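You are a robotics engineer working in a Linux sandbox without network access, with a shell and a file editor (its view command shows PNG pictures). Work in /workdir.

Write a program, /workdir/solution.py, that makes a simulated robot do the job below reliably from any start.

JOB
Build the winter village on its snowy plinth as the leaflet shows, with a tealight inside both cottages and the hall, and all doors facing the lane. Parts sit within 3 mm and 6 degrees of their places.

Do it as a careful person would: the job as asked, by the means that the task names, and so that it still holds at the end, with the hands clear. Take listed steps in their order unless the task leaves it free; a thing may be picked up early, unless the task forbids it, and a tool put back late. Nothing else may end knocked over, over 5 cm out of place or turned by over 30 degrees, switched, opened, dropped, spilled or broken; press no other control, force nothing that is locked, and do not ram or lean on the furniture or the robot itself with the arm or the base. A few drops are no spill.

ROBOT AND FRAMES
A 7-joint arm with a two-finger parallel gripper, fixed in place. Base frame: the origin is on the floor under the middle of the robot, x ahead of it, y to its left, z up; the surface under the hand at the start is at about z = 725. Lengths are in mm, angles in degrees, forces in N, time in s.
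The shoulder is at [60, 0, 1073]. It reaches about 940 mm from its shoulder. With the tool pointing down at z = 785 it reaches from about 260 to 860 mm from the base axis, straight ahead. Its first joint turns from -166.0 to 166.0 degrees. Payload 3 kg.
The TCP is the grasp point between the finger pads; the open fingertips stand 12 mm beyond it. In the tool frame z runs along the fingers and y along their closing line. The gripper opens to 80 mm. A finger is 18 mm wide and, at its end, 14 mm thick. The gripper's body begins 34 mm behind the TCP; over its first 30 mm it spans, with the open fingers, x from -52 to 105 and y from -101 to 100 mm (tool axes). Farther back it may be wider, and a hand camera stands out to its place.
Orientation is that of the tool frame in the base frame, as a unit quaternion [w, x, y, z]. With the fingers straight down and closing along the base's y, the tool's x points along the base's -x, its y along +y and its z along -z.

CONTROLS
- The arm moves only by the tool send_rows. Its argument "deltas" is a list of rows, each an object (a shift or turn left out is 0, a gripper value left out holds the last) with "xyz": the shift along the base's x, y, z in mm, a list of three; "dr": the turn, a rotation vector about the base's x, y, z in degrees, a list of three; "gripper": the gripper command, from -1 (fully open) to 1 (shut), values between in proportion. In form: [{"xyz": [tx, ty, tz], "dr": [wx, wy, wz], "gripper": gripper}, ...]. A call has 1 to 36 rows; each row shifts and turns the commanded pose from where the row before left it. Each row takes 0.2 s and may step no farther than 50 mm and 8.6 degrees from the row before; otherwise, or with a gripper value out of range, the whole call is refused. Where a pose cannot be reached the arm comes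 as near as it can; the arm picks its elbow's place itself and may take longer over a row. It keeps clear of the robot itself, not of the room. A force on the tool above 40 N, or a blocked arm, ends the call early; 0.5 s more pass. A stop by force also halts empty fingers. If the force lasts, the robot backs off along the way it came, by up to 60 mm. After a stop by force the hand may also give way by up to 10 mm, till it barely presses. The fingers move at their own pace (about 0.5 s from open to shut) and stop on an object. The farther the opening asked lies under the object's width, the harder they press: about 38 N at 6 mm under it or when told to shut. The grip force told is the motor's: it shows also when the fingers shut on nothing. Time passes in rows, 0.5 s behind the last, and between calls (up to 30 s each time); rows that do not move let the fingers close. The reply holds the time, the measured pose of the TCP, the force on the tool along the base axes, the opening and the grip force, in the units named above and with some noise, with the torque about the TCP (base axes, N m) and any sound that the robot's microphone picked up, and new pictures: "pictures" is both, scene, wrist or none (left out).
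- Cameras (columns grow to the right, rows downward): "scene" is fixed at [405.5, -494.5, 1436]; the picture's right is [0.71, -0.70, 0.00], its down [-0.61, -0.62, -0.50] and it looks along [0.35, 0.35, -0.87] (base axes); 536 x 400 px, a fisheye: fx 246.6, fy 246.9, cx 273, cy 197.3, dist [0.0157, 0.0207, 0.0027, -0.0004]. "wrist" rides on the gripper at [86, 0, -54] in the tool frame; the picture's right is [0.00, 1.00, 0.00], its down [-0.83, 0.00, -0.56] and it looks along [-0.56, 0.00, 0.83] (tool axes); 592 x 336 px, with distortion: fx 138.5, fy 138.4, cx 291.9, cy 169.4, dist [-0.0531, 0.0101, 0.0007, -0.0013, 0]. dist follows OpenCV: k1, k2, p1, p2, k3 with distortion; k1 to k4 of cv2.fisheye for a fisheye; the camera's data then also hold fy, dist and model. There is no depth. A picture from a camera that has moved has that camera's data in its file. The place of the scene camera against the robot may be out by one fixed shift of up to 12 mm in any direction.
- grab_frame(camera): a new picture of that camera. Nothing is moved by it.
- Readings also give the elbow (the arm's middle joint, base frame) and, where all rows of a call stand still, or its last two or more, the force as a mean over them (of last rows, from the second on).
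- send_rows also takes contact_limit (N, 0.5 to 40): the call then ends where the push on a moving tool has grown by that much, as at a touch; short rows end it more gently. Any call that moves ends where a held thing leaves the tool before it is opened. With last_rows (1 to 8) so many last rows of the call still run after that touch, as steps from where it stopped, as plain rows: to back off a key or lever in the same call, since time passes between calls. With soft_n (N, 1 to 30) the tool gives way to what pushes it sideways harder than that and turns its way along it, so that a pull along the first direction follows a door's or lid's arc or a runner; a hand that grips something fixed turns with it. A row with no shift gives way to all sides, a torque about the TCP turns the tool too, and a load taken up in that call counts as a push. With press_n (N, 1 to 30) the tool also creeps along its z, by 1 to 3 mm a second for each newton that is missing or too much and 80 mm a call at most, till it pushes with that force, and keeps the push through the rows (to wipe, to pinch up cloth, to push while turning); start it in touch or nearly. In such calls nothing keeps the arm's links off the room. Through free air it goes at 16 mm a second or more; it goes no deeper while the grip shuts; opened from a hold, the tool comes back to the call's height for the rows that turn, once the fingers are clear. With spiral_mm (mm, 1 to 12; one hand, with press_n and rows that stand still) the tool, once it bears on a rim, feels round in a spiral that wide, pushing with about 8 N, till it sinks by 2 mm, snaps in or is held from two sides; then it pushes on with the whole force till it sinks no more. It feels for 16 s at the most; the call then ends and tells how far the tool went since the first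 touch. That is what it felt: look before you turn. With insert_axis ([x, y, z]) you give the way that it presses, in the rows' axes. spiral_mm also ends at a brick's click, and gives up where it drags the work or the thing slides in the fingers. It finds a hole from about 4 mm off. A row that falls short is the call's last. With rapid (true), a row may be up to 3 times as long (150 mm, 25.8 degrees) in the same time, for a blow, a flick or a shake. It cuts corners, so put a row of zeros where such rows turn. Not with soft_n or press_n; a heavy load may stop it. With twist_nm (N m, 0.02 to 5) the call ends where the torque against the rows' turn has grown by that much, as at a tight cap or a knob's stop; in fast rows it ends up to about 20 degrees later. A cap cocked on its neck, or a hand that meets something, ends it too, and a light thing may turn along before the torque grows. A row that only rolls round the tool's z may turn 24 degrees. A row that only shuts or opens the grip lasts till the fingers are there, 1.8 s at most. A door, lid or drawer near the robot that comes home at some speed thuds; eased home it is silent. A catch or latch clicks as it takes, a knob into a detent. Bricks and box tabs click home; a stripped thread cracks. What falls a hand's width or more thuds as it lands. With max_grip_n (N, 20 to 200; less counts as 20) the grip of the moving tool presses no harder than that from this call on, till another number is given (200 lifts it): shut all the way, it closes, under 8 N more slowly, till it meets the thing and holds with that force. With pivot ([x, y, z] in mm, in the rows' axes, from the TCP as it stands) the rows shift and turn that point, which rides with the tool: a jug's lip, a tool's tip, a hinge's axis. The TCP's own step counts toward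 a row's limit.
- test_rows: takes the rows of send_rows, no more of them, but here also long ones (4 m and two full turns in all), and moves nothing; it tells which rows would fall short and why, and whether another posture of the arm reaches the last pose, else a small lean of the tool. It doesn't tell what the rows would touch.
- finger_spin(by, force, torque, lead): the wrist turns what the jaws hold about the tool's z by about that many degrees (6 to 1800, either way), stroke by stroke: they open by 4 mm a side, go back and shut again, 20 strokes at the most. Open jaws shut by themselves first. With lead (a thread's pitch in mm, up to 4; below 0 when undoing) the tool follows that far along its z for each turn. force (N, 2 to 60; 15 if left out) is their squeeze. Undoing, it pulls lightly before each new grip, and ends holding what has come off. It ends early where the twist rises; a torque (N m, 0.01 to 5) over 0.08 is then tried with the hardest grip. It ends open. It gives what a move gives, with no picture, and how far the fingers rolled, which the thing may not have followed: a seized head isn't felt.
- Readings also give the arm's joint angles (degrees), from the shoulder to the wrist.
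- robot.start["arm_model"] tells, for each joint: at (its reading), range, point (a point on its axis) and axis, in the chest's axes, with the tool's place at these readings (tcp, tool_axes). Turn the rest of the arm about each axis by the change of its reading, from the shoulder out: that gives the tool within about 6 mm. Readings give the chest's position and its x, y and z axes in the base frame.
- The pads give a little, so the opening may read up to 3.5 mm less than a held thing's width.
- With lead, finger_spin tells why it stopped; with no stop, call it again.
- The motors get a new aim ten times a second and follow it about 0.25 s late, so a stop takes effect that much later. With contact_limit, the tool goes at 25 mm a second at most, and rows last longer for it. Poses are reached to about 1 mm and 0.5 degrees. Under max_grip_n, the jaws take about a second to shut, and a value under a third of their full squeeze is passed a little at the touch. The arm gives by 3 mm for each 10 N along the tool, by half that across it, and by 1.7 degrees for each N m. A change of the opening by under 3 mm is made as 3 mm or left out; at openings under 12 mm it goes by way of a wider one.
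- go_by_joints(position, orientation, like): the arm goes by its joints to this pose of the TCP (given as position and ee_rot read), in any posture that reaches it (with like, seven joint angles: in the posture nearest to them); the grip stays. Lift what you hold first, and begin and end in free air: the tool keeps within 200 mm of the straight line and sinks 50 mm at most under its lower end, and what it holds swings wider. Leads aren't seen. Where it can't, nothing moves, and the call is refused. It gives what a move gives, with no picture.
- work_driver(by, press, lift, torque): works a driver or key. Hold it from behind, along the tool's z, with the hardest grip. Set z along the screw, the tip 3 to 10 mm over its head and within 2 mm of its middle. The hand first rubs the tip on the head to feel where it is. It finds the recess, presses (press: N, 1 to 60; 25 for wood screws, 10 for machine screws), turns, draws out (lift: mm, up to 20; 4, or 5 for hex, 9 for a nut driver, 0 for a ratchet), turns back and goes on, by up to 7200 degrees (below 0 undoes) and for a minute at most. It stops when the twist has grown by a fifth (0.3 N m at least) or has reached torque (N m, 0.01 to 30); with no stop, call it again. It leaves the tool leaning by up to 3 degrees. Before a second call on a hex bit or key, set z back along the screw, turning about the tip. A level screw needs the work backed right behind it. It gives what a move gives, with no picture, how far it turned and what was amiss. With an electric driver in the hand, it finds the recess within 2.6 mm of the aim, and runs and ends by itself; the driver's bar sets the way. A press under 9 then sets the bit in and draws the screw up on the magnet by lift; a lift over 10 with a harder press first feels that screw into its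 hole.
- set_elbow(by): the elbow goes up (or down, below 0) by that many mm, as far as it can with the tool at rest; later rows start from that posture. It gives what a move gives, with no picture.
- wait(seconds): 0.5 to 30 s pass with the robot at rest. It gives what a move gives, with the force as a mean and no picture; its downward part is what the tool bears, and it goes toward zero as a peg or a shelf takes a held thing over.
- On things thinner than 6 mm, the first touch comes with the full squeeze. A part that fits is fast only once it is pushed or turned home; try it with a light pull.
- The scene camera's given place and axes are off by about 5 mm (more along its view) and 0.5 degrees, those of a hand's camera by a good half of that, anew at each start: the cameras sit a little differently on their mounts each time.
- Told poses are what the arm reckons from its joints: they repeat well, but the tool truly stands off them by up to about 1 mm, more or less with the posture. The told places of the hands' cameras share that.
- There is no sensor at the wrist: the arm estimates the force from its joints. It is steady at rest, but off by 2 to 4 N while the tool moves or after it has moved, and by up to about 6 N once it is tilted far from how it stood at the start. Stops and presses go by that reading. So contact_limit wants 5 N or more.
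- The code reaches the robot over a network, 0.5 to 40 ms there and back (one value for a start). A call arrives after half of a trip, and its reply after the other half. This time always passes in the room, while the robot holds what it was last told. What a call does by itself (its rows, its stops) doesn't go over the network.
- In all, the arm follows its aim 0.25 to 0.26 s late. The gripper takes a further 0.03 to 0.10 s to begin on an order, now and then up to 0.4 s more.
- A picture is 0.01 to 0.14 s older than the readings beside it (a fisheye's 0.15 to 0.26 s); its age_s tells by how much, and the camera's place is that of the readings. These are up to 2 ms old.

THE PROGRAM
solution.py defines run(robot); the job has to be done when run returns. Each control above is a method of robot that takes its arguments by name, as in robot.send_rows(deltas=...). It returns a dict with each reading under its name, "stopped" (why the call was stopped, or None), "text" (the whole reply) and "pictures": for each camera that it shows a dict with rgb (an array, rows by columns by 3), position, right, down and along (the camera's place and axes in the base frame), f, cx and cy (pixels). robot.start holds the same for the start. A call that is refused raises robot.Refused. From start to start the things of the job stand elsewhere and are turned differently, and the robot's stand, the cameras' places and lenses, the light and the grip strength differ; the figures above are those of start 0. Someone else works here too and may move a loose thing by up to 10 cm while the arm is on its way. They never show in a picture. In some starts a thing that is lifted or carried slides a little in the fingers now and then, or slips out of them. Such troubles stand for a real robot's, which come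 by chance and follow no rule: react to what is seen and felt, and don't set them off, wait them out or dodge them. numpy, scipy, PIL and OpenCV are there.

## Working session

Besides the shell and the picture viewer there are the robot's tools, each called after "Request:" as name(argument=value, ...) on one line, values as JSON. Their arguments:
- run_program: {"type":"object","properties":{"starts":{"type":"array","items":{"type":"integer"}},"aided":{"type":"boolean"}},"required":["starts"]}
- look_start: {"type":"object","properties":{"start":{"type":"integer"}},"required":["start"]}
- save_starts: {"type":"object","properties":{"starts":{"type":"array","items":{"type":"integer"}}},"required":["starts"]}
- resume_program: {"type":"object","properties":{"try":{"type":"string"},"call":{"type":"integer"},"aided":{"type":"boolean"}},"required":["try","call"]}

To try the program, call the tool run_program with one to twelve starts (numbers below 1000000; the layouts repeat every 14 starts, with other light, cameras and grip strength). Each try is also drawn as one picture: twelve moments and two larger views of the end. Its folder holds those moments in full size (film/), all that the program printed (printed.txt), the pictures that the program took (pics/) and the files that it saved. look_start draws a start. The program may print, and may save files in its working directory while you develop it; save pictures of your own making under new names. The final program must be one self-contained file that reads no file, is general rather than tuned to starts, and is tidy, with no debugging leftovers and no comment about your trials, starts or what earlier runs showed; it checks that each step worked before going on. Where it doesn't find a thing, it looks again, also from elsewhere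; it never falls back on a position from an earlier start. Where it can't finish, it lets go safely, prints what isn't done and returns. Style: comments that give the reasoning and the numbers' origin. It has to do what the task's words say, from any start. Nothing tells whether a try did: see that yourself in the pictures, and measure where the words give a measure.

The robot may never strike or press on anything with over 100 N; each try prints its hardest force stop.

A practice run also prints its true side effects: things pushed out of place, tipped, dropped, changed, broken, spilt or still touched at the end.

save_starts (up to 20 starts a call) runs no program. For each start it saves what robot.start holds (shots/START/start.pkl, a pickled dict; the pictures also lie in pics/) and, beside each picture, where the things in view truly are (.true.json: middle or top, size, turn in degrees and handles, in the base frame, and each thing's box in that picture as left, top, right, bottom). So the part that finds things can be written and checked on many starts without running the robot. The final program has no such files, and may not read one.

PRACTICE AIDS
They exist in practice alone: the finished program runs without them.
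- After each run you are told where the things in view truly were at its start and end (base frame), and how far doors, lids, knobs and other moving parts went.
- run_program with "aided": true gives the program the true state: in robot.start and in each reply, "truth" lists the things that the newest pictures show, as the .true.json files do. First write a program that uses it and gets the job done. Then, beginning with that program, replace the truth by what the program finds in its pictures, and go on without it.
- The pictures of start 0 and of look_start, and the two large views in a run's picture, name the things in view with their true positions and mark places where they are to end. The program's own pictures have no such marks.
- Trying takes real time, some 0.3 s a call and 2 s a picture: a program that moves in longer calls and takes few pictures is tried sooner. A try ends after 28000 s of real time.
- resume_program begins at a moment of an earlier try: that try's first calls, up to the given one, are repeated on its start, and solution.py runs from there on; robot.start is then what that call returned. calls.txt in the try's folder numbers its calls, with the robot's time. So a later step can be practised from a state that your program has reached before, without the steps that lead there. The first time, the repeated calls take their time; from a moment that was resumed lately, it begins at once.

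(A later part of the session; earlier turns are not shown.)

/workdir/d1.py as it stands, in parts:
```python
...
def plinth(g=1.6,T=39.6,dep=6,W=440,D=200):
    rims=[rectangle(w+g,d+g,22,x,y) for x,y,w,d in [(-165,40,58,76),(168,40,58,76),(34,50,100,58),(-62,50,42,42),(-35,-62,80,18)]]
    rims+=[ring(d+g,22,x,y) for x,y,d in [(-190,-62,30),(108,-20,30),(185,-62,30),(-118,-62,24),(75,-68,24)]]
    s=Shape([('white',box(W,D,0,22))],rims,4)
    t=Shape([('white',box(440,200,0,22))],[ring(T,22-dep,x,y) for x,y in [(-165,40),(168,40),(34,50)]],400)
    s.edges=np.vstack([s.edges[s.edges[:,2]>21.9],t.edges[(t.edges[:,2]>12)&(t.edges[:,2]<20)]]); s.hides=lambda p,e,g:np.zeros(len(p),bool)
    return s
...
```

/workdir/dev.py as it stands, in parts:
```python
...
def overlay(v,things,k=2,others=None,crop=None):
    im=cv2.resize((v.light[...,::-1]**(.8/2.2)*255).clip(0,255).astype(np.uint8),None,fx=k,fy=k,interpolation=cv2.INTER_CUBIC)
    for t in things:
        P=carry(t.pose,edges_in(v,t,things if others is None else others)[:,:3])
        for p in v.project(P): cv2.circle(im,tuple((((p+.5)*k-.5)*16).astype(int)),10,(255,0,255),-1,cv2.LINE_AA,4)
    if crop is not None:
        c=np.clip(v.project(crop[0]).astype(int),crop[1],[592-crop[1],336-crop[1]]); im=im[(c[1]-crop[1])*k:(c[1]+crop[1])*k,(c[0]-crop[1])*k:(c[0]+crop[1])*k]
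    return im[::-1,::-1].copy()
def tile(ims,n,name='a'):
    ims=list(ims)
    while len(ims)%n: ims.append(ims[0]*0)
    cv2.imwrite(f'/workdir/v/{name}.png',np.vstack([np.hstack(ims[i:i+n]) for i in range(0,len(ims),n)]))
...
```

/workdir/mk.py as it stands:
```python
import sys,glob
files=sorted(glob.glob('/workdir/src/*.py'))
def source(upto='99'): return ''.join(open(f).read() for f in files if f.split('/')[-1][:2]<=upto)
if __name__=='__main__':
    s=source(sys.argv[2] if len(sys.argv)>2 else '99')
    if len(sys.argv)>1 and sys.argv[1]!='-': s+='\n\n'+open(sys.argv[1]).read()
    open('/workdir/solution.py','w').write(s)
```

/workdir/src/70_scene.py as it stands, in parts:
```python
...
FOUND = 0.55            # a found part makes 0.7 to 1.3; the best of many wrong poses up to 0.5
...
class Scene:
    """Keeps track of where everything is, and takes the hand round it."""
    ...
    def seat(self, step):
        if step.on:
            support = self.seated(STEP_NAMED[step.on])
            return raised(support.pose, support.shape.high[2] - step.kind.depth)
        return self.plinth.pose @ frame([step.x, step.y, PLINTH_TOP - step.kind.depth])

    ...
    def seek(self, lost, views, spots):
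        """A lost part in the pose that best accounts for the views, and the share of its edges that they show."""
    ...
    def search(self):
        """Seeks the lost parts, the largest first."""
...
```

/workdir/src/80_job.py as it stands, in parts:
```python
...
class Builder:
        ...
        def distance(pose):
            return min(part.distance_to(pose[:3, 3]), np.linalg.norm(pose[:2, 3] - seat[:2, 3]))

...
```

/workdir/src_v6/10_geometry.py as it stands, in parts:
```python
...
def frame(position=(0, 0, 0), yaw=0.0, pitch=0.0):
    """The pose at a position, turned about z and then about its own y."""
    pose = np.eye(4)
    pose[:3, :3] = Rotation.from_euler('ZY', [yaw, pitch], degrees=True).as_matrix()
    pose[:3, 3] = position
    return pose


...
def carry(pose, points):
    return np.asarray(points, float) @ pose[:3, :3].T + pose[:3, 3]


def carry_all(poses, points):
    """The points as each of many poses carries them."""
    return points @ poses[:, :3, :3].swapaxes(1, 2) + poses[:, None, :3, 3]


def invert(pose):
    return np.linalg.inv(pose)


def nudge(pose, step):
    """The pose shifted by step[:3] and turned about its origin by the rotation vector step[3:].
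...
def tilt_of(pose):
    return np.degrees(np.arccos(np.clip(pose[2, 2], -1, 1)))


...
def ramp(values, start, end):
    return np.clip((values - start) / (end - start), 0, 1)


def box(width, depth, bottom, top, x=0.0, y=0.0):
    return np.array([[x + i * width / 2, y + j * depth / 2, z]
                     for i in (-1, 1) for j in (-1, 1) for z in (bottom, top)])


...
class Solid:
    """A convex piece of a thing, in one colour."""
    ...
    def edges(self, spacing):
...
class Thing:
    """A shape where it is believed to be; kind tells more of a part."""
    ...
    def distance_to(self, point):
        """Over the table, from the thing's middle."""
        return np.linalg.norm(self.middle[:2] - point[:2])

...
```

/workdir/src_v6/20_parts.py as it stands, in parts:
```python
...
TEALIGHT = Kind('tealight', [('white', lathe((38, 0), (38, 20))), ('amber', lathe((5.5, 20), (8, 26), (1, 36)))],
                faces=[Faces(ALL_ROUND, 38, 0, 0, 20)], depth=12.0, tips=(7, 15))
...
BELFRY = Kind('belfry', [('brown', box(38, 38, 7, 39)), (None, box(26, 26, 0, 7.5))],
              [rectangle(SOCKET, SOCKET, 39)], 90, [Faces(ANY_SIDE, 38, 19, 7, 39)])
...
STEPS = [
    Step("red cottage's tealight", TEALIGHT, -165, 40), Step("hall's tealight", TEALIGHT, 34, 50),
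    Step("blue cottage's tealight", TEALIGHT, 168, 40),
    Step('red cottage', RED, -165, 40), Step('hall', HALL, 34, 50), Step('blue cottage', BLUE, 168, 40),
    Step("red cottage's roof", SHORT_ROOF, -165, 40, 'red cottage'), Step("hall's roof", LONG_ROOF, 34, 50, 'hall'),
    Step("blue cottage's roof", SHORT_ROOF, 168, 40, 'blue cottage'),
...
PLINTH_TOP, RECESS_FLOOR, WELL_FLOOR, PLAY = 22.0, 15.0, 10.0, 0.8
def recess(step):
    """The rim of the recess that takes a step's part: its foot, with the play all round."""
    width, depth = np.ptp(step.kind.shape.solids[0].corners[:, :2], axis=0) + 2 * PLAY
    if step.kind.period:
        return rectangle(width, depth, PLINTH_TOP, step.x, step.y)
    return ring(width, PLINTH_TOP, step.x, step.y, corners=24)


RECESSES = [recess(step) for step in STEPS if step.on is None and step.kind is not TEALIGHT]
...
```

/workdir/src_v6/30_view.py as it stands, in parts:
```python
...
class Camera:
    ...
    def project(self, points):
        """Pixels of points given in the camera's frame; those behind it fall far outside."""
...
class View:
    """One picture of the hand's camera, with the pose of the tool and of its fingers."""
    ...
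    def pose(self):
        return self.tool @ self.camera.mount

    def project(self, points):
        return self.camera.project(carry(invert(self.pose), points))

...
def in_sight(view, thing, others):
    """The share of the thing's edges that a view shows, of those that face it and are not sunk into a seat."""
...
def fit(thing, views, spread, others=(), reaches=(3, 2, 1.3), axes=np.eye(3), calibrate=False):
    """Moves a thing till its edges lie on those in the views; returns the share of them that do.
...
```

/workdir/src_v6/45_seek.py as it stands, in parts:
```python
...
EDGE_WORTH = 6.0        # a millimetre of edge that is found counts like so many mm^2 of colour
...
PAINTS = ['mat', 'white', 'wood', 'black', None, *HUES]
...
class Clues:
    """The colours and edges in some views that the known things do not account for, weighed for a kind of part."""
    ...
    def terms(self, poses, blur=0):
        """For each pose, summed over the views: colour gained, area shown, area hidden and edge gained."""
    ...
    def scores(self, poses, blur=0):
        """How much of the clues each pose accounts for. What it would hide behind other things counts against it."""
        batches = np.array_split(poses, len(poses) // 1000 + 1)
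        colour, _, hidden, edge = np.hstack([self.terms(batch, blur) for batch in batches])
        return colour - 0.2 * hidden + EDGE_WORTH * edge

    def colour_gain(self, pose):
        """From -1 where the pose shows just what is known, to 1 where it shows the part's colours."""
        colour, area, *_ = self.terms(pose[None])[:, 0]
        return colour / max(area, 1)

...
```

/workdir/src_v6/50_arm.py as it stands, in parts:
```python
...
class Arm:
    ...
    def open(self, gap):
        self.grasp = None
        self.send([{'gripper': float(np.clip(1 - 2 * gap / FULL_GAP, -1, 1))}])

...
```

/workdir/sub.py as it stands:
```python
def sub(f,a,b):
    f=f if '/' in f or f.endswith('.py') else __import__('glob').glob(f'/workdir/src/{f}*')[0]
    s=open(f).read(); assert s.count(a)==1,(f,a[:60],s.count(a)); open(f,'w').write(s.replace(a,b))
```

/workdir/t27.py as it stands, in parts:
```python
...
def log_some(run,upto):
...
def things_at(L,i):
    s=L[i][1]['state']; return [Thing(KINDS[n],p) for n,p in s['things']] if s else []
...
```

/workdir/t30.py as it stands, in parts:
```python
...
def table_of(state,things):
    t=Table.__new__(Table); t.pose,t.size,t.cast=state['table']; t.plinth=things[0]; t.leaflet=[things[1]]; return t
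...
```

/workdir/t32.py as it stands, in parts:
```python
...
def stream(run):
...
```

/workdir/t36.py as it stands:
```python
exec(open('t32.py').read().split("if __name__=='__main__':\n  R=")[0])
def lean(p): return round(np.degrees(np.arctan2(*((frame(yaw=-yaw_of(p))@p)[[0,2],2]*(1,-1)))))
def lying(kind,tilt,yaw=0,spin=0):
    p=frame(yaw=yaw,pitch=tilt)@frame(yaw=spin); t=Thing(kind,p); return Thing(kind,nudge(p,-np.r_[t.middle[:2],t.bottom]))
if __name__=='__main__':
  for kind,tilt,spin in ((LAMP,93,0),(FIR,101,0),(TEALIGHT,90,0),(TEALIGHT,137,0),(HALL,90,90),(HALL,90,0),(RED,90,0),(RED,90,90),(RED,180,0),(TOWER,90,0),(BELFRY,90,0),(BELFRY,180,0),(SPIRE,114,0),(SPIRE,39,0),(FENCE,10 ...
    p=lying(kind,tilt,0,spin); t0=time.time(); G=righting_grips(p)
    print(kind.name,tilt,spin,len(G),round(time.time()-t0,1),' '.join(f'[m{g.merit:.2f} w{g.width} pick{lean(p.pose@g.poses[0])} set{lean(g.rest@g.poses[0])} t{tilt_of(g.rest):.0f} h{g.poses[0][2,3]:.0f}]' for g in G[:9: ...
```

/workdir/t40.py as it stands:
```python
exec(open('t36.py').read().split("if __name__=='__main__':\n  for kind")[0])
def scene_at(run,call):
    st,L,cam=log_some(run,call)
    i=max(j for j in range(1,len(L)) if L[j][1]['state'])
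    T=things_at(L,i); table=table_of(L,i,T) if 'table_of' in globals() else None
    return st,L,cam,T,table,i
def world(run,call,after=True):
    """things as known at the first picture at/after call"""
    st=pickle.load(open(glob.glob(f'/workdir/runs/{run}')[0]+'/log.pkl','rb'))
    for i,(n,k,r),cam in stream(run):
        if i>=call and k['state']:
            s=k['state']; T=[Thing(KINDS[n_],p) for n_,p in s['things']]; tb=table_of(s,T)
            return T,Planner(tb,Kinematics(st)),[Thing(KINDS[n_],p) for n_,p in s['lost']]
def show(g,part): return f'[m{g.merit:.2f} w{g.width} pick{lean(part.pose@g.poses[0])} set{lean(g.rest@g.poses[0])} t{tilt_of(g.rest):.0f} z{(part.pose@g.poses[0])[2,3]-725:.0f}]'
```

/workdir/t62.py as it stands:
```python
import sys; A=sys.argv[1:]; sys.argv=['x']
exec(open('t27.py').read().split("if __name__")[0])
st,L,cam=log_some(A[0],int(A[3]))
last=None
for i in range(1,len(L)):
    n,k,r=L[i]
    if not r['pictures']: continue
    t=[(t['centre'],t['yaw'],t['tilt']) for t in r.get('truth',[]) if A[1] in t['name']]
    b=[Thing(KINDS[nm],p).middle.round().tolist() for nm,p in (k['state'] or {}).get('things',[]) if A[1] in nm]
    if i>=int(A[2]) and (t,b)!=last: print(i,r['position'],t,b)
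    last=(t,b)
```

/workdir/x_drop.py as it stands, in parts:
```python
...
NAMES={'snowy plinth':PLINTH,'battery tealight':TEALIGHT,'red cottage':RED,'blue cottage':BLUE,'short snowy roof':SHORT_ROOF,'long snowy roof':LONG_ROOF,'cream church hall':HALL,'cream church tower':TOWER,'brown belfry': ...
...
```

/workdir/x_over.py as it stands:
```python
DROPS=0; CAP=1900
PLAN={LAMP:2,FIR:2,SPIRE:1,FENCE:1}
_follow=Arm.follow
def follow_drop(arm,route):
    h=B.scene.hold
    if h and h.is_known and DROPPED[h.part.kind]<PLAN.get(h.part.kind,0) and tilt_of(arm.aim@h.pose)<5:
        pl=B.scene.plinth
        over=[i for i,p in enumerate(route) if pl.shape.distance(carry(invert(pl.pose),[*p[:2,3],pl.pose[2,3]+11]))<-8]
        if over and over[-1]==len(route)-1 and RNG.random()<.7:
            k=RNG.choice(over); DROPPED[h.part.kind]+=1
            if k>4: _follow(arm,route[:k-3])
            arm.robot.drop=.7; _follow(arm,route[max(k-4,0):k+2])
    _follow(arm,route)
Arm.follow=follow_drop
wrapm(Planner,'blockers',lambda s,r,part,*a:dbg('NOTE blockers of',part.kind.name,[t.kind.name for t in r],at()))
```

```bash
cd /workdir && python ev.py 037 | cut -c1-400; tail -qn2 runs/037*/printed.txt
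```

```text
== 037_start86 18 | last:  INSPECTED call 903 t 1566.5 18

DROP tealight@64; !it slipped in the fingers@65; lost tealight@65 e44 t0/0; seek tealight@85 m1.15 e1 t1/0; !it is not between the fingers@93; lost tealight@95 e100 t0/0; seek tealight@114 m1.07 e1 t1/0; 
DROP red cottage@208; !it slipped in the fingers@209; lost red cottage@209 e95 t0/0; seek red cottage@227 m1.21 e1 t180/0; slid hall@285 3.2 e16 t0/11; !the hand met something@287; slid hall@290 3.2; aside@293 t0; seek hall@306 m1.31 e1 t0/0; lost belfry@361 e40 t0/0; seek belfry@378 m1.17 e0 t0/0; 
DROP long roof@415; !it slipped in the fingers@416; lost long roof@416 e53 t0/18; seek long roof@434 m1.19 e1 t18/18; 
DROP tower@497; !it slipped in the fingers@498; lost tower@498 e111 t0/90; seek tower@515 m1.32 e1 t90/90; aside@534 t14; seek tower@552 m1.3 e1 t180/0; 
DROP fir@711; !it slipped in the fingers@712; lost fir@712 e75 t0/96; seek fir@732 m1.07 e2 t101/101; aside@748 t101; seek fir@763 m1.07 e2 t101/101; aside@783 t17; seek fir@799 m1.14 e2 t0/0
== 037_start87 18 | last:  INSPECTED call 783 t 1361.8 18

DROP tealight@89; !it slipped in the fingers@90; aside@96 t0; seek tealight@115 m1.11 e1 t0/0; 
DROP short roof@322; !it slipped in the fingers@323; lost short roof@323 e107 t0/1; lost lamp@342; lost fence@342; seek short roof@342 m1.0 e1 t1/1; seek fence@357 m0.78; seek lamp@372 m1.08; aside@417 t0; aside@508 t0; 
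DROP fence@522; !it slipped in the fingers@523; lost fence@523; seek fence@541 m0.88; 
DROP lamp@601; !it slipped in the fingers@602; lost lamp@602; seek lamp@622 m1.0; aside@642 t14; seek lamp@657 m1.12
== 037_start88 18 | last:  INSPECTED call 687 t 1129.1 18

DROP tealight@86; !it slipped in the fingers@87; lost tealight@87 e29 t0/0; seek tealight@108 m1.07 e2 t1/0; 
DROP long roof@275; !it slipped in the fingers@276; lost long roof@276 e40 t0/0; seek long roof@296 m1.19 e1 t0/0; 
DROP tower@353; !the hand met something@354; aside@361 t0; seek tower@379 m1.31 e1 t180/0; 
DROP belfry@412; !the hand met something@413; aside@419 t0; seek belfry@434 m1.31 e1 t0/0; 
DROP fir@597; !it slipped in the fingers@598; lost fir@598 e67 t0/0; seek fir@616 m1.16 e2 t0/0
== 037_start89 20 | last:  INSPECTED call 909 t 1632.5 18

DROP tealight@108; !it slipped in the fingers@109; lost tealight@109 e42 t0/0; seek tealight@127 m1.04 e2 t0/0; 
DROP red cottage@162; !it slipped in the fingers@163; lost red cottage@163 e71 t1/0; seek red cottage@182 m1.1 e2 t179/0; 
DROP short roof@275; !it slipped in the fingers@276; lost short roof@276 e64 t0/0; seek short roof@295 m1.15 e2 t0/0; aside@358 t0; slid lamp@488 2.5; slid lamp@491 2.5; 
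DROP lamp@507; !it slipped in the fingers@508; lost lamp@508; seek lamp@529 m0.45; seek lamp@543 m0.98; seek lamp@557 m0.95; aside@575 t0; aside@594 t0; aside@614 t96; seek lamp@631 m0.92; aside@697 t95; seek lamp@712 m0.96; !it has turned in the fingers@733; aside@739 t0; seek lamp@755 m1.11; 
DROP fir@791; !it slipped in the fingers@792; lost fir@792 e53 t0/0; seek fir@812 m1.12 e2 t1/0; slid fir@871 5. e1 t0/1; slid fir@874 5. e1 t0/1
== 037_start90 18 | last:  INSPECTED call 746 t 1307.6 18

DROP tealight@59; !it slipped in the fingers@60; lost tealight@60 e22 t0/0; seek tealight@78 m1.1 e1 t1/0; 
DROP red cottage@160; !the hand met something@161; aside@167 t0; seek red cottage@185 m1.21 e0 t180/0; 
DROP blue cottage@255; !the hand met something@256; aside@262 t0; seek blue cottage@278 m1.05 e1 t180/0; 
DROP long roof@339; !it slipped in the fingers@340; lost long roof@340 e50 t0/0; seek long roof@355 m1.05 e1 t0/0; 
DROP fir@622; !it slipped in the fingers@623; lost fir@623 e100 t0/0; seek fir@644 m0.65 e1 t121/101; seek fir@658 m1.0 e1 t101/101; aside@678 t10; seek fir@695 m1.14 e3 t0/0
== 037_start91 18 | last:  INSPECTED call 877 t 1519.2 18

DROP tealight@86; !it slipped in the fingers@87; lost tealight@87 e28 t0/0; seek tealight@108 m0.55 e9 t147/0; seek tealight@123 m0.63 e13 t129/0; aside@140 t98; seek tealight@158 m1.16 e2 t0/0; aside@220 t0; aside@240 t0; 
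DROP hall@287; !it slipped in the fingers@288; lost hall@288 e40 t0/0; seek hall@305 m1.18 e1 t180/0; 
DROP long roof@400; !it slipped in the fingers@401; lost long roof@401 e47 t0/0; seek long roof@418 m1.26 e1 t0/0; 
DROP spire@530; !it slipped in the fingers@531; lost spire@531 e47 t28/0; seek spire@548 m1.12 e1 t0/0; 
DROP lamp@630; !it slipped in the fingers@631; lost lamp@631; seek lamp@649 m1.16; 
DROP fir@682; !it slipped in the fingers@683; lost fir@683 e49 t0/101; seek fir@704 m1.13 e1 t101/101; !it has turned in the fingers@721; aside@727 t101; seek fir@743 m1.05 e2 t101/101; aside@764 t17; seek fir@780 m1.18 e2 t0/0
{}
cpu 316 built 18 calls 905 + 5
{}
cpu 302 built 18 calls 785 + 4
{}
cpu 193 built 18 calls 692 + 5
{}
cpu 397 built 18 calls 912 + 5
{}
cpu 255 built 18 calls 749 + 5
{}
cpu 305 built 18 calls 880 + 6
```

```bash
cd /workdir && grep -n "tealight" runs/037_start91/debug.txt | cut -c1-200 | head -20; python t62.py 037_start91 tealight 80 125 | cut -c1-330; cat t60.py
```

```text
2: pick tealight call 60 t 124.8 merit 0.34 lean 0 h 19 gap 37.0 of 38 err [ 0.9 -0.9 -0.2] yaw 0.0 tilt 0/0
3: placed red cottage's tealight call 75 t 144.8 off [ 0.6  0.2 -0. ] err [ 0.4 -0.5 -0.3] yaw 0.0 tilt 0/0
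4: pick tealight call 86 t 164.9 merit 0.33 lean 0 h 19 gap 37.0 of 38 err [-0.1 -1.5 -0.5] yaw 0.0 tilt 0/0
5:DROP tealight 5 call 86
8:  LOST tealight [639.9 196.4 779.8] call 87 t 170.0 err [-8.1 16.4 21.8] yaw 0.0 tilt 0/0
9:  SOUGHT tealight call 108 t 200.7 4 [646.2 180.1 749.5] merit 0.55 err [-1.8  0.1 -8.5] yaw 0.0 tilt 147/0
10:  SOUGHT tealight call 123 t 231.7 4 [647.2 185.1 746.5] merit 0.63 err [ -0.8   5.1 -11.5] yaw 0.0 tilt 129/0
11:  FOUND tealight [647.2 185.1 746.5] call 123 t 231.7 err [ -0.8   5.1 -11.5] yaw 0.0 tilt 129/0
12: pick tealight call 133 t 264.5 merit -0.56 lean 129 h 0 gap 37.0 of 38 err [ -0.6   4.  -12. ] yaw 0.0 tilt 130/0
13:  FOUND tealight [248.2 609.7 743.8] call 140 t 281.1 err [5.2 3.7 0.8] yaw 0.0 tilt 98/0
14:  LOST tealight [248.2 609.7 743.8] call 140 t 281.1 err [5.2 3.7 0.8] yaw 0.0 tilt 98/0
16:  SOUGHT tealight call 158 t 306.4 4 [244.2 605.4 741.8] merit 1.16 err [ 1.2 -0.6 -1.2] yaw 0.0 tilt 0/0
17:  FOUND tealight [244.2 605.4 742.7] call 158 t 306.4 err [ 1.2 -0.6 -0.3] yaw 0.0 tilt 0/0
18: pick tealight call 169 t 330.6 merit 0.32 lean 0 h 19 gap 37.0 of 38 err [ 0.4 -0.4 -0.7] yaw 0.0 tilt 0/0
19: placed hall's tealight call 180 t 344.5 off [0.3 0.4 0. ] err [ 0.9 -0.9 -0.3] yaw 0.0 tilt 0/0
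20: pick tealight call 191 t 365.6 merit 0.36 lean 0 h 19 gap 37.0 of 38 err [ 0.7 -0.5 -0.7] yaw 0.0 tilt 0/0
21: placed blue cottage's tealight call 203 t 386.4 off [ 0.5 -0.5 -0. ] err [ 0.5 -0.9 -0.3] yaw 0.0 tilt 0/0
86 [736.8, 123.5, 744.0] [([395.0, 403.0, 753.0], -14.0, 0), ([737.0, 125.0, 743.0], -13.0, 0), ([545.0, 418.0, 743.0], 35.0, 0)] [[395.0, 402.0, 753.0], [546.0, 417.0, 743.0]]
97 [640.0, 196.4, 852.3] [([395.0, 403.0, 753.0], -14.0, 0), ([648.0, 180.0, 758.0], 10.0, 0), ([545.0, 418.0, 743.0], 35.0, 0)] [[395.0, 402.0, 753.0], [546.0, 417.0, 743.0]]
exec(open('t40.py').read())
st,L,cam=log_some('034_start63',112)
I=[71,74,79,82]; V=[View(cam,L[i][2]) for i in I]; T=things_at(L,82); tb=table_of(L[82][1]['state'],T)
C=Clues(tb,V,TEALIGHT,T); seat=T[0].pose@frame([-165,40,10])
sc=Scene(None); sc.table=tb; sc.plinth=T[0]; sc.loose=T[2:]
lost=Thing(TEALIGHT,L[82][1]['state']['lost'][0][1])
h,m=sc.seek(lost,V,lost.middle+sc.chance.normal(0,70,(6000,3)))
for p in (seat,h.pose):
    t=Thing(TEALIGHT,p); e=fit(t,V,[2,2,2,4,4,4],T); print(t.middle,round(e,2),C.terms(t.pose[None]).T.round(),C.scores(t.pose[None]),C.colour_gain(t.pose),[round(in_sight(v,t,T),2) for v in V],'leaflet gap',t.gap_to(T[1],50))
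ims=[]
for v,(d,g,c) in zip(V,C.maps):
    im=overlay(v,[T[1],h],1,others=[]); ims+=[im,np.uint8(np.dstack([g[...,2]*127+128]*3))]
tile(ims,2)
```

```bash
cd /workdir && cat > t63.py <<'EOF'
exec(open('t40.py').read())
st,L,cam=log_some('037_start91',124)
for I in ([i for i in range(88,109) if L[i][2]['pictures']],[i for i in range(109,124) if L[i][2]['pictures']]):
    V=[View(cam,L[i][2]) for i in I]; T=things_at(L,I[-1]); tb=table_of(L[I[-1]][1]['state'],T)
    C=Clues(tb,V,TEALIGHT,T); true=frame([648,180,740])
    sc=Scene(None); sc.table=tb; sc.plinth=T[0]; sc.built={STEPS[0].name:T[2]}; sc.loose=T[3:]
    lost=Thing(TEALIGHT,L[I[-1]][1]['state']['lost'][0][1])
    for rep in range(3):
        h,m=sc.seek(lost,V,lost.middle+sc.chance.normal(0,70,(6000,3))); print('found',h.middle,round(tilt_of(h.pose)),round(m,2))
    for p in (true,h.pose):
        t=Thing(TEALIGHT,p); e=fit(t,V,[2,2,2,4,4,4],T); print(t.middle,round(e,2),C.terms(t.pose[None]).T.round(),C.scores(t.pose[None]),C.colour_gain(t.pose),[round(in_sight(v,t,T),2) for v in V])
ims=[]
for v,(d,g,c) in zip(V,C.maps):
    u,w=v.project(np.array([648,180,750.])).astype(int)
    cr=lambda im:cv2.resize(im[max(w-40,0):w+40,max(u-40,0):u+40],(240,240),interpolation=cv2.INTER_CUBIC)
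    ims+=[cr(overlay(v,[],1,others=[])),cr(overlay(v,[h],1,others=[])),cr(np.uint8(np.dstack([g[...,2]*127+128]*3))),cr(np.uint8(np.dstack([(c[0][...,0]+c[0][...,2]).clip(0,1)*255]*3)))]
tile(ims,4)
EOF
python t63.py
```

```text
found [648.21 179.88 757.38] 3 0.8
found [652.93 178.43 753.92] 128 0.48
found [646.91 173.71 746.87] 125 0.49
[648.06 179.67 757.09] 0.76 [[ 978. 4556.    5.    1.]] [980.59] 0.21472638914524486 [np.float64(1.0), np.float64(1.0), np.float64(1.0), np.float64(1.0)]
[647.66 173.71 746.4 ] 0.39 [[1305. 4612.    0.   -1.]] [1299.59] 0.28286763196928655 [np.float64(1.0), np.float64(1.0), np.float64(1.0), np.float64(1.0)]
found [646.2  177.15 748.05] 141 0.56
found [648.13 179.73 757.53] 2 0.87
found [646.2  176.12 747.2 ] 135 0.54
[648.04 179.69 757.33] 0.77 [[1136. 4559.    5.    2.]] [1144.5] 0.24917383936418866 [np.float64(1.0), np.float64(1.0), np.float64(1.0), np.float64(1.0)]
[646.05 176.34 747.37] 0.35 [[1520. 4794.    0.   -0.]] [1519.62] 0.31709212653671565 [np.float64(1.0), np.float64(1.0), np.float64(1.0), np.float64(1.0)]
```

View /workdir/v/a.png

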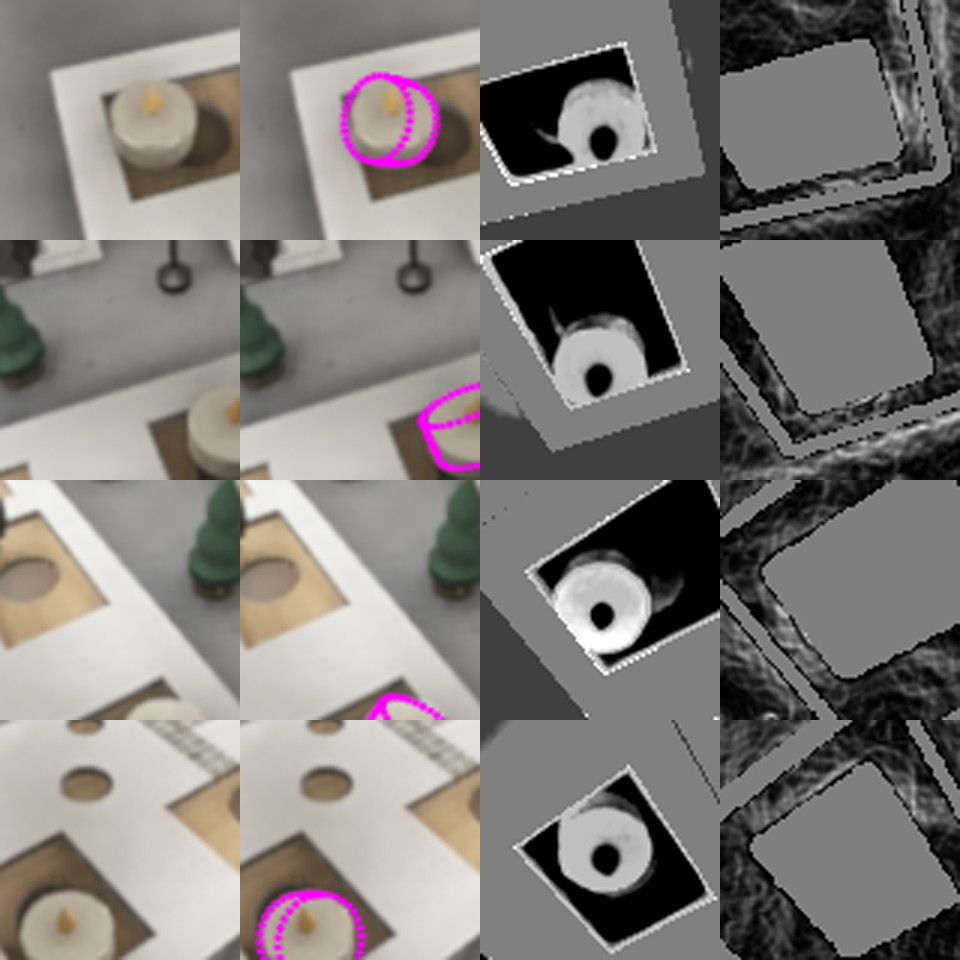

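```bash
cd /workdir && cat t52.py; cat t40.py; cat dev.py | head -20; ls -d runs/0{26,30,31,33,34,37}*
```

```text
exec(open('t40.py').read())
st,L,cam=log_some('030_start54',1090)
for end in (1037,1068):
    I=[i for i in range(1023,end+1) if L[i][2]['pictures']][-4:]
    V=[View(cam,L[i][2]) for i in I]; T=things_at(L,I[-1]); tb=table_of(L[I[-1]][1]['state'],T)
    sc=Scene(None); sc.table=tb; sc.plinth=T[0]; sc.loose=T[2:]
    lost=Thing(FENCE,L[I[-1]][1]['state']['lost'][0][1])
    h,m=sc.seek(lost,V,lost.middle+sc.chance.normal(0,70,(6000,3))); print(I,h.middle,m,tilt_of(h.pose),[round(in_sight(v,h,T),2) for v in V])
    C=Clues(tb,V,FENCE,T); t=Thing(FENCE,lost.pose); e=fit(t,V,[2,2,2,4,4,4],T); e2=fit(h,V,[2,2,2,4,4,4],T)
    print(' true',round(e,2),C.terms(np.array([lost.pose,t.pose])).T.round().tolist(),C.scores(np.array([lost.pose,t.pose])),' found',round(e2,2),C.terms(h.pose[None]).T.round().tolist(),C.scores(h.pose[None]),'depth',h.depth_in(T[0]))
exec(open('t36.py').read().split("if __name__=='__main__':\n  for kind")[0])
def scene_at(run,call):
    st,L,cam=log_some(run,call)
    i=max(j for j in range(1,len(L)) if L[j][1]['state'])
    T=things_at(L,i); table=table_of(L,i,T) if 'table_of' in globals() else None
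    return st,L,cam,T,table,i
def world(run,call,after=True):
    """things as known at the first picture at/after call"""
    st=pickle.load(open(glob.glob(f'/workdir/runs/{run}')[0]+'/log.pkl','rb'))
    for i,(n,k,r),cam in stream(run):
        if i>=call and k['state']:
            s=k['state']; T=[Thing(KINDS[n_],p) for n_,p in s['things']]; tb=table_of(s,T)
            return T,Planner(tb,Kinematics(st)),[Thing(KINDS[n_],p) for n_,p in s['lost']]
def show(g,part): return f'[m{g.merit:.2f} w{g.width} pick{lean(part.pose@g.poses[0])} set{lean(g.rest@g.poses[0])} t{tilt_of(g.rest):.0f} z{(part.pose@g.poses[0])[2,3]-725:.0f}]'
import pickle,glob,time,mk
exec(mk.source())
np.set_printoptions(suppress=True,precision=2,linewidth=200)
NAMES={'snowy plinth':PLINTH,'battery tealight':TEALIGHT,'red cottage':RED,'blue cottage':BLUE,'short snowy roof':SHORT_ROOF,'long snowy roof':LONG_ROOF,'cream church hall':HALL,'cream church tower':TOWER,'brown belfry':BELFRY,'teal spire':SPIRE,'green wooden fir':FIR,'black lamp post':LAMP,'brown picket fence':FENCE,'winter village leaflet':LEAFLET}
LOGS=sorted(glob.glob('/workdir/runs/01[23]_*/log.pkl'))
def truths(replies):
    T=[]
    for r in replies:
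        for t in r.get('truth',[]):
            if t['name'] in NAMES:
                th=Thing(NAMES[t['name']],frame([*t['centre'][:2],t['foot_top_z'][0]+.3],t['yaw']))
                if not any(o.kind is th.kind and o.distance_to(th.pose[:3,3])<5 for o in T): T.append(th)
    return T
def load(f):
    st,L=pickle.load(open(f,'rb')); cam=Camera(st)
    return st,[View(cam,r) for r in L],truths([st]+L)
def overlay(v,things,k=2,others=None,crop=None):
    im=cv2.resize((v.light[...,::-1]**(.8/2.2)*255).clip(0,255).astype(np.uint8),None,fx=k,fy=k,interpolation=cv2.INTER_CUBIC)
    for t in things:
        P=carry(t.pose,edges_in(v,t,things if others is None else others)[:,:3])
runs/026_start30
runs/026_start31
runs/026_start35
runs/026_start36
runs/030_start49
runs/030_start50
runs/030_start51
runs/030_start52
runs/030_start53
runs/030_start54
runs/031_start52
runs/031_start55
runs/031_start56
runs/031_start57
runs/031_start58
runs/031_start59
runs/031_start60
runs/031_start61
runs/033_start59
runs/033_start62
runs/034_start52
runs/034_start62
runs/034_start63
runs/034_start64
runs/034_start65
runs/034_start66
runs/034_start67
runs/034_start71
runs/037_start86
runs/037_start87
runs/037_start88
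runs/037_start89
runs/037_start90
runs/037_start91
```

```bash
cd /workdir && python - <<'EOF'
from sub import sub
sub('45', """        self.views, self.kind = views, kind
""", """        self.views, self.kind, self.plinth = views, kind, table.plinth
""")
sub('45', '''        """How much of the clues each pose accounts for. What it would hide behind other things counts against it."""
        batches = np.array_split(poses, len(poses) // 1000 + 1)
        colour, _, hidden, edge = np.hstack([self.terms(batch, blur) for batch in batches])
        return colour - 0.2 * hidden + EDGE_WORTH * edge
''', '''        """How much of the clues each pose accounts for. What it would hide or sink into the ground counts against it."""
        batches = np.array_split(poses, len(poses) // 1000 + 1)
        colour, shown, hidden, edge = np.hstack([self.terms(batch, blur) for batch in batches])
        points = carry_all(invert(self.plinth.pose) @ poses, self.edges[::8, :3])
        sunk = np.maximum(-points[..., 2], -PLINTH_CORE.distance(points)).max(axis=1)
        return colour - 0.2 * hidden - 0.3 * shown * ramp(sunk, 2, 12) + EDGE_WORTH * edge
''')
sub('20', """# An A3 card""", """PLINTH_CORE = Solid(box(440, 200, -100, WELL_FLOOR))    # what lies under all of its recesses
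# An A3 card""")
EOF
awk 'length>120' src/*.py
cat > t64.py <<'EOF'
# regression over logged searches: python t64.py SRC KINDFILTER RUN...
import sys,re,glob,mk
SRC,FILT,RUNS=sys.argv[1],sys.argv[2],sys.argv[3:]; sys.argv=['x']
mk.files=sorted(glob.glob(f'/workdir/{SRC}/*.py'))
exec(open('t40.py').read())
for d in sorted(sum((glob.glob(f'runs/{r}*') for r in RUNS),[])):
    cases={}
    for l in open(d+'/debug.txt'):
        m=re.match(r'\s*SOUGHT ([a-z ]+) call (\d+) t \S+ (\d+)',l)
        if m and re.search(FILT,m[1]) and int(m[3])<=4 and len(cases)<8: cases[int(m[2])]=(m[1],int(m[3]))
    if not cases: continue
    recent=[]
    for i,(n,k,r),cam in stream(d[5:]):
        if r['pictures']: recent=recent[-3:]+[(k,r)]
        if i>max(cases): break
        if i not in cases: continue
        name,count=cases[i]; kind=KINDS[name]; s=recent[-1][0]['state']
        T=[Thing(KINDS[a],p) for a,p in s['things']]; lost=[Thing(kind,p) for a,p in s['lost'] if a==name]
        if not lost: continue
        V=[View(cam,r_) for _,r_ in recent[-count:]]; tb=table_of(s,T)
        sc=Scene(None); sc.table=tb; sc.plinth=T[0]; sc.loose=[]
        for t in T[2:]:
            st_=[q for q in STEPS if q.kind is t.kind and q.name not in sc.built and (q.on is None or q.on in sc.built) and np.linalg.norm(sc.seat(q)[:3,3]-t.pose[:3,3])<3]
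            if st_: sc.built[st_[0].name]=t
            else: sc.loose.append(t)
        tr=[t for _,r_ in recent[-count:] for t in r_.get('truth',[]) if NAMES.get(t['name']) is kind and all(o.kind is not kind or np.linalg.norm(o.middle-t['centre'])>8 for o in T)]
        out=[]
        for rep in range(2):
            h,m=sc.seek(lost[0],V,lost[0].middle+sc.chance.normal(0,70,(6000,3)))
            if tr:
                t=min(tr,key=lambda t:np.linalg.norm(h.middle-t['centre'])); dt=abs(tilt_of(h.pose)-t['tilt'])
                if kind.front or kind is BELFRY: dt=min(dt,abs(180-tilt_of(h.pose)-t['tilt']))
                e=np.linalg.norm(h.middle-t['centre']); out.append(f"m{m:.2f} e{e:.0f} dt{dt:.0f}"+(' BAD' if e>5 or dt>12 else ''))
            else: out.append(f'm{m:.2f} notruth')
        print(d[5:],i,name,f"z{tr[0]['centre'][2]:.0f} t{tr[0]['tilt']}" if tr else '',' | '.join(out),flush=True)
EOF
(OMP_NUM_THREADS=1 python t64.py src_v6 tealight 026 030 031 034 037 > o0.txt 2>&1 &) ; OMP_NUM_THREADS=1 timeout 560 python t64.py src tealight 026 030 031 034 037 > o1.txt 2>&1; sleep 5; paste -d'\n' o0.txt o1.txt | cut -c1-150
```

```text
        """How much of the clues each pose accounts for. What it would hide or sink into the ground counts against it."""
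026_start31 83 tealight z743 t0 m1.00 e1 dt1 | m1.02 e1 dt1
026_start31 83 tealight z743 t0 m1.00 e1 dt1 | m1.02 e1 dt1
030_start49 106 tealight z765 t0 m0.79 e1 dt1 | m0.77 e1 dt1
030_start49 106 tealight z765 t0 m0.79 e1 dt1 | m0.77 e1 dt1
030_start50 100 tealight z743 t0 m1.10 e1 dt0 | m1.10 e1 dt0
030_start50 100 tealight z743 t0 m1.10 e1 dt0 | m1.10 e1 dt0
030_start51 124 tealight z743 t0 m1.09 e1 dt1 | m1.10 e1 dt1
030_start51 124 tealight z743 t0 m1.09 e1 dt1 | m1.10 e1 dt1
030_start52 74 tealight z743 t0 m1.05 e1 dt1 | m1.02 e1 dt2
030_start52 74 tealight z743 t0 m1.05 e1 dt1 | m1.02 e1 dt2
030_start53 79 tealight z743 t0 m1.03 e1 dt0 | m1.02 e1 dt1
030_start53 79 tealight z743 t0 m1.03 e1 dt0 | m1.02 e1 dt1
030_start54 75 tealight z743 t0 m1.09 e1 dt0 | m1.05 e1 dt0
030_start54 75 tealight z743 t0 m1.09 e1 dt0 | m1.05 e1 dt0
030_start54 106 tealight z743 t0 m1.13 e1 dt1 | m1.14 e1 dt0
030_start54 106 tealight z743 t0 m1.13 e1 dt1 | m1.14 e1 dt0
030_start54 193 tealight z743 t0 m1.11 e1 dt1 | m1.11 e1 dt1
030_start54 193 tealight z743 t0 m1.11 e1 dt1 | m1.11 e1 dt1
031_start58 109 tealight z743 t0 m1.17 e1 dt1 | m1.17 e1 dt1
031_start58 109 tealight z743 t0 m1.17 e1 dt1 | m1.17 e1 dt1
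031_start61 76 tealight z743 t0 m1.09 e1 dt1 | m1.07 e1 dt1
031_start61 76 tealight z743 t0 m1.06 e1 dt1 | m1.07 e1 dt1
034_start63 82 tealight z753 t0 m0.97 e1 dt0 | m0.97 e1 dt0
034_start63 82 tealight z753 t0 m0.97 e1 dt0 | m0.97 e1 dt0
034_start63 96 tealight z753 t0 m1.00 e1 dt1 | m1.00 e1 dt1
034_start63 96 tealight z753 t0 m1.00 e1 dt1 | m1.00 e1 dt1
034_start63 111 tealight z753 t0 m0.95 e1 dt1 | m0.95 e1 dt1
034_start63 111 tealight z753 t0 m0.95 e1 dt1 | m0.95 e1 dt1
034_start63 149 tealight z753 t0 m1.14 e1 dt1 | m1.14 e1 dt1
034_start63 149 tealight z753 t0 m1.14 e1 dt1 | m1.14 e1 dt1
034_start63 190 tealight z753 t0 m1.15 e2 dt0 | m1.15 e2 dt0
034_start63 190 tealight z753 t0 m1.15 e2 dt0 | m1.15 e2 dt0
034_start63 233 tealight z753 t0 m1.13 e1 dt1 | m1.13 e1 dt1
034_start63 233 tealight z753 t0 m1.13 e1 dt1 | m1.13 e1 dt1
034_start63 291 tealight z753 t0 m1.12 e1 dt0 | m1.12 e1 dt0
034_start63 291 tealight z753 t0 m1.12 e1 dt0 | m1.12 e1 dt0
034_start63 329 tealight z753 t0 m1.12 e2 dt1 | m1.12 e2 dt1
034_start63 329 tealight z753 t0 m1.12 e2 dt1 | m1.12 e2 dt1
037_start86 85 tealight z743 t0 m1.14 e1 dt1 | m1.14 e1 dt1
037_start86 85 tealight z743 t0 m1.14 e1 dt1 | m1.13 e1 dt1
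037_start86 114 tealight z743 t0 m1.09 e1 dt1 | m1.08 e1 dt1
037_start86 114 tealight z743 t0 m1.09 e1 dt1 | m1.08 e1 dt1
037_start87 115 tealight z743 t0 m1.11 e1 dt0 | m1.11 e1 dt0
037_start87 115 tealight z743 t0 m1.11 e1 dt0 | m1.11 e1 dt0
037_start88 108 tealight z743 t0 m1.08 e2 dt1 | m1.07 e2 dt0
037_start88 108 tealight z743 t0 m1.08 e2 dt1 | m1.07 e2 dt0
037_start89 127 tealight z743 t0 m1.04 e2 dt1 | m1.04 e2 dt0
037_start89 127 tealight z743 t0 m1.04 e2 dt1 | m1.04 e2 dt0
037_start90 78 tealight z743 t0 m1.10 e1 dt1 | m1.10 e1 dt1
037_start90 78 tealight z743 t0 m1.10 e1 dt1 | m1.10 e1 dt1
037_start91 108 tealight z758 t0 m0.80 e1 dt3 | m0.48 e7 dt128 BAD
037_start91 108 tealight z758 t0 m0.80 e1 dt3 | m0.48 e7 dt128 BAD
037_start91 123 tealight z758 t0 m0.56 e11 dt141 BAD | m0.87 e1 dt2
037_start91 123 tealight z758 t0 m0.56 e11 dt141 BAD | m0.87 e1 dt2
037_start91 158 tealight z743 t0 m1.18 e2 dt1 | m1.18 e2 dt0
037_start91 158 tealight z743 t0 m1.17 e2 dt0 | m1.17 e2 dt0
```

```bash
cd /workdir && cp src_v6/45_seek.py src_v6/20_parts.py src/ && python - <<'EOF'
from sub import sub
sub('45', """        paints[patch], lines[patch] = PAINTS.index(paint), 1
        depths[patch] += 15
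""", """        # The lane's cobbles make edges all over; the recesses' floors only along their outlines.
        paints[patch], lines[patch] = PAINTS.index(paint), paint == 'white'
        depths[patch] += 15
    floors = [view.project(carry(table.plinth.pose, floor)).round().astype(np.int32) for floor in FLOORS]
    cv2.polylines(lines, floors, True, 1, 2)
""")
sub('20', """LANES = [""", """FLOORS = [rim + (0, 0, RECESS_FLOOR - PLINTH_TOP) for rim in RECESSES]
FLOORS += [recess(step) + (0, 0, z - PLINTH_TOP) for step in STEPS[:3] for z in (RECESS_FLOOR, WELL_FLOOR)]
LANES = [""")
sub('20', """hollows=[np.vstack([rim + (0, 0, RECESS_FLOOR - PLINTH_TOP), rim + (0, 0, 50)]) for rim in RECESSES[:3]])""",
 """hollows=[np.vstack([floor, floor + (0, 0, 57)]) for floor in FLOORS[:3]])""")
EOF
awk 'length>120' src/*.py
(OMP_NUM_THREADS=1 python t64.py src tealight 026 030 031 > o0.txt 2>&1 &) ; OMP_NUM_THREADS=1 timeout 560 python t64.py src tealight 034 037 > o1.txt 2>&1; sleep 5; cat o0.txt o1.txt | cut -c1-150 | grep -v z743;  cat o0.txt o1.txt | grep -c BAD; python t63.py
```

```text
030_start49 106 tealight z765 t0 m0.80 e1 dt1 | m0.79 e1 dt1
034_start63 82 tealight z753 t0 m0.97 e1 dt0 | m0.97 e1 dt0
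034_start63 96 tealight z753 t0 m1.00 e1 dt1 | m1.00 e1 dt1
034_start63 111 tealight z753 t0 m0.95 e1 dt1 | m0.95 e1 dt1
034_start63 149 tealight z753 t0 m1.14 e1 dt1 | m1.14 e1 dt1
034_start63 190 tealight z753 t0 m1.15 e2 dt0 | m1.15 e2 dt0
034_start63 233 tealight z753 t0 m1.13 e1 dt1 | m1.13 e1 dt1
034_start63 291 tealight z753 t0 m1.12 e1 dt0 | m1.12 e1 dt0
034_start63 329 tealight z753 t0 m1.12 e2 dt1 | m1.12 e2 dt1
037_start91 108 tealight z758 t0 m0.84 e1 dt2 | m0.84 e1 dt1
037_start91 123 tealight z758 t0 m0.86 e1 dt1 | m0.89 e1 dt1
0
found [648.05 179.71 757.1 ] 2 0.84
found [648.04 179.6  756.97] 1 0.84
found [648.02 179.68 756.97] 2 0.84
[648.06 179.67 757.09] 0.76 [[ 978. 4556.    5.  207.]] [2219.93] 0.21472638914524486 [np.float64(1.0), np.float64(1.0), np.float64(1.0), np.float64(1.0)]
[648.03 179.69 757.05] 0.74 [[ 937. 4559.    5.  192.]] [2088.88] 0.2054996779203814 [np.float64(1.0), np.float64(1.0), np.float64(1.0), np.float64(1.0)]
found [648.07 179.69 757.38] 1 0.86
found [648.06 179.7  757.28] 1 0.89
found [648.1  179.69 757.3 ] 1 0.88
[648.04 179.69 757.33] 0.77 [[1136. 4559.    5.  223.]] [2473.45] 0.24917383936418866 [np.float64(1.0), np.float64(1.0), np.float64(1.0), np.float64(1.0)]
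[648.05 179.69 757.33] 0.75 [[1190. 4533.   26.  215.]] [2474.46] 0.2624580614515153 [np.float64(1.0), np.float64(1.0), np.float64(1.0), np.float64(1.0)]
```

```bash
cd /workdir && python - <<'EOF'
s=open('t64.py').read()
s=s.replace("for rep in range(2):","for rep in range(1):").replace("        print(d[5:],i,name","""        if m>FOUND:
            sc.loose.append(h); g=Thing(kind,nudge(h.pose,np.array([40.,30,0]))); h2,m2=sc.seek(g,V,g.middle+sc.chance.normal(0,70,(6000,3)))
            seen=sum(in_sight(v,h2,sc.things)>0.5 for v in V)
            out.append(f'absent m{m2:.2f} seen{seen} d{h2.distance_to(h.middle):.0f}'+(' FALSE' if m2>FOUND and seen>=2 else ''))
        print(d[5:],i,name""").replace("len(cases)<8","len(cases)<12")
open('t65.py','w').write(s)
EOF
(OMP_NUM_THREADS=1 python t65.py src . 030 > o0.txt 2>&1 &) ; OMP_NUM_THREADS=1 python t65.py src . 037 > o1.txt 2>&1; while pgrep -f t65.py >/dev/null; do sleep 3; done; echo done
```

```text
Still running in the background as job /tmp/bash_jobs.1000/e535a6941f5c (pid 13771).
```

```bash
cd /workdir && pgrep -af "python t65" ; kill -- -$(cat /tmp/bash_jobs.1000/e535a6941f5c/pid) 2>/dev/null; wc -l o0.txt o1.txt; cat o0.txt o1.txt | grep -E "BAD|FALSE|Error" | cut -c1-150; cat o0.txt o1.txt | grep -o "absent m[-0-9.]*" | sort -t m -k2 -g | tail -12 | tr '\n' ' '; cat o0.txt o1.txt | grep -v absent | cut -c1-120
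```

```text
  44 o0.txt
  48 o1.txt
  92 total
030_start49 471 belfry z744 t0 m1.32 e1 dt0 | absent m0.55 seen3 d226 FALSE
037_start88 379 tower z769 t0 m1.31 e1 dt0 | absent m0.82 seen4 d1 FALSE
037_start89 631 lamp  m0.92 notruth | absent m0.60 seen3 d5 FALSE
absent m0.82 absent m0.84 absent m0.89 absent m0.89 absent m0.90 absent m0.91 absent m0.91 absent m0.91 absent m0.92 absent m0.92 absent m0.92 absent m0.94 
```

```bash
cd /workdir && tail -12 x_over.py | cut -c1-220; python mk.py x_over.py && python -c "import solution" && grep -c "def run" solution.py
```

```text
def follow_drop(arm,route):
    h=B.scene.hold
    if h and h.is_known and DROPPED[h.part.kind]<PLAN.get(h.part.kind,0) and tilt_of(arm.aim@h.pose)<5:
        pl=B.scene.plinth
        over=[i for i,p in enumerate(route) if pl.shape.distance(carry(invert(pl.pose),[*p[:2,3],pl.pose[2,3]+11]))<-8]
        if over and over[-1]==len(route)-1 and RNG.random()<.7:
            k=RNG.choice(over); DROPPED[h.part.kind]+=1
            if k>4: _follow(arm,route[:k-3])
            arm.robot.drop=.7; _follow(arm,route[max(k-4,0):k+2])
    _follow(arm,route)
Arm.follow=follow_drop
wrapm(Planner,'blockers',lambda s,r,part,*a:dbg('NOTE blockers of',part.kind.name,[t.kind.name for t in r],at()))Traceback (most recent call last):
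  File "<string>", line 1, in <module>
    import solution
  File "/workdir/solution.py", line 2537, in <module>
    wrapm(Planner,'blockers',lambda s,r,part,*a:dbg('NOTE blockers of',part.kind.name,[t.kind.name for t in r],at()))
    ^^^^^
NameError: name 'wrapm' is not defined. Did you mean: 'wrap'?
```

```bash
cd /workdir && head -5 x_over.py | cut -c1-200; (cat x_stat.py; echo; grep -v "'blockers'" x_over.py) > x_tmp.py; python mk.py x_tmp.py && python -c "import solution"
```

```text
DROPS=0; CAP=1900
PLAN={LAMP:2,FIR:2,SPIRE:1,FENCE:1}
_follow=Arm.follow
def follow_drop(arm,route):
    h=B.scene.hold
```

```bash
cd /workdir && (cat x_stat.py; echo; grep -v "'blockers'" x_over.py | sed 's/^PLAN=.*/PLAN={TEALIGHT:2,RED:1,HALL:1,BLUE:1,SHORT_ROOF:1,LONG_ROOF:1,TOWER:1,BELFRY:1,SPIRE:1,LAMP:1,FIR:1,FENCE:1}/; s/RNG.random()<.7/RNG.random()<.33/') > x_tmp.py; python mk.py x_tmp.py && python -c "import solution"
```

```text
(no output)
```

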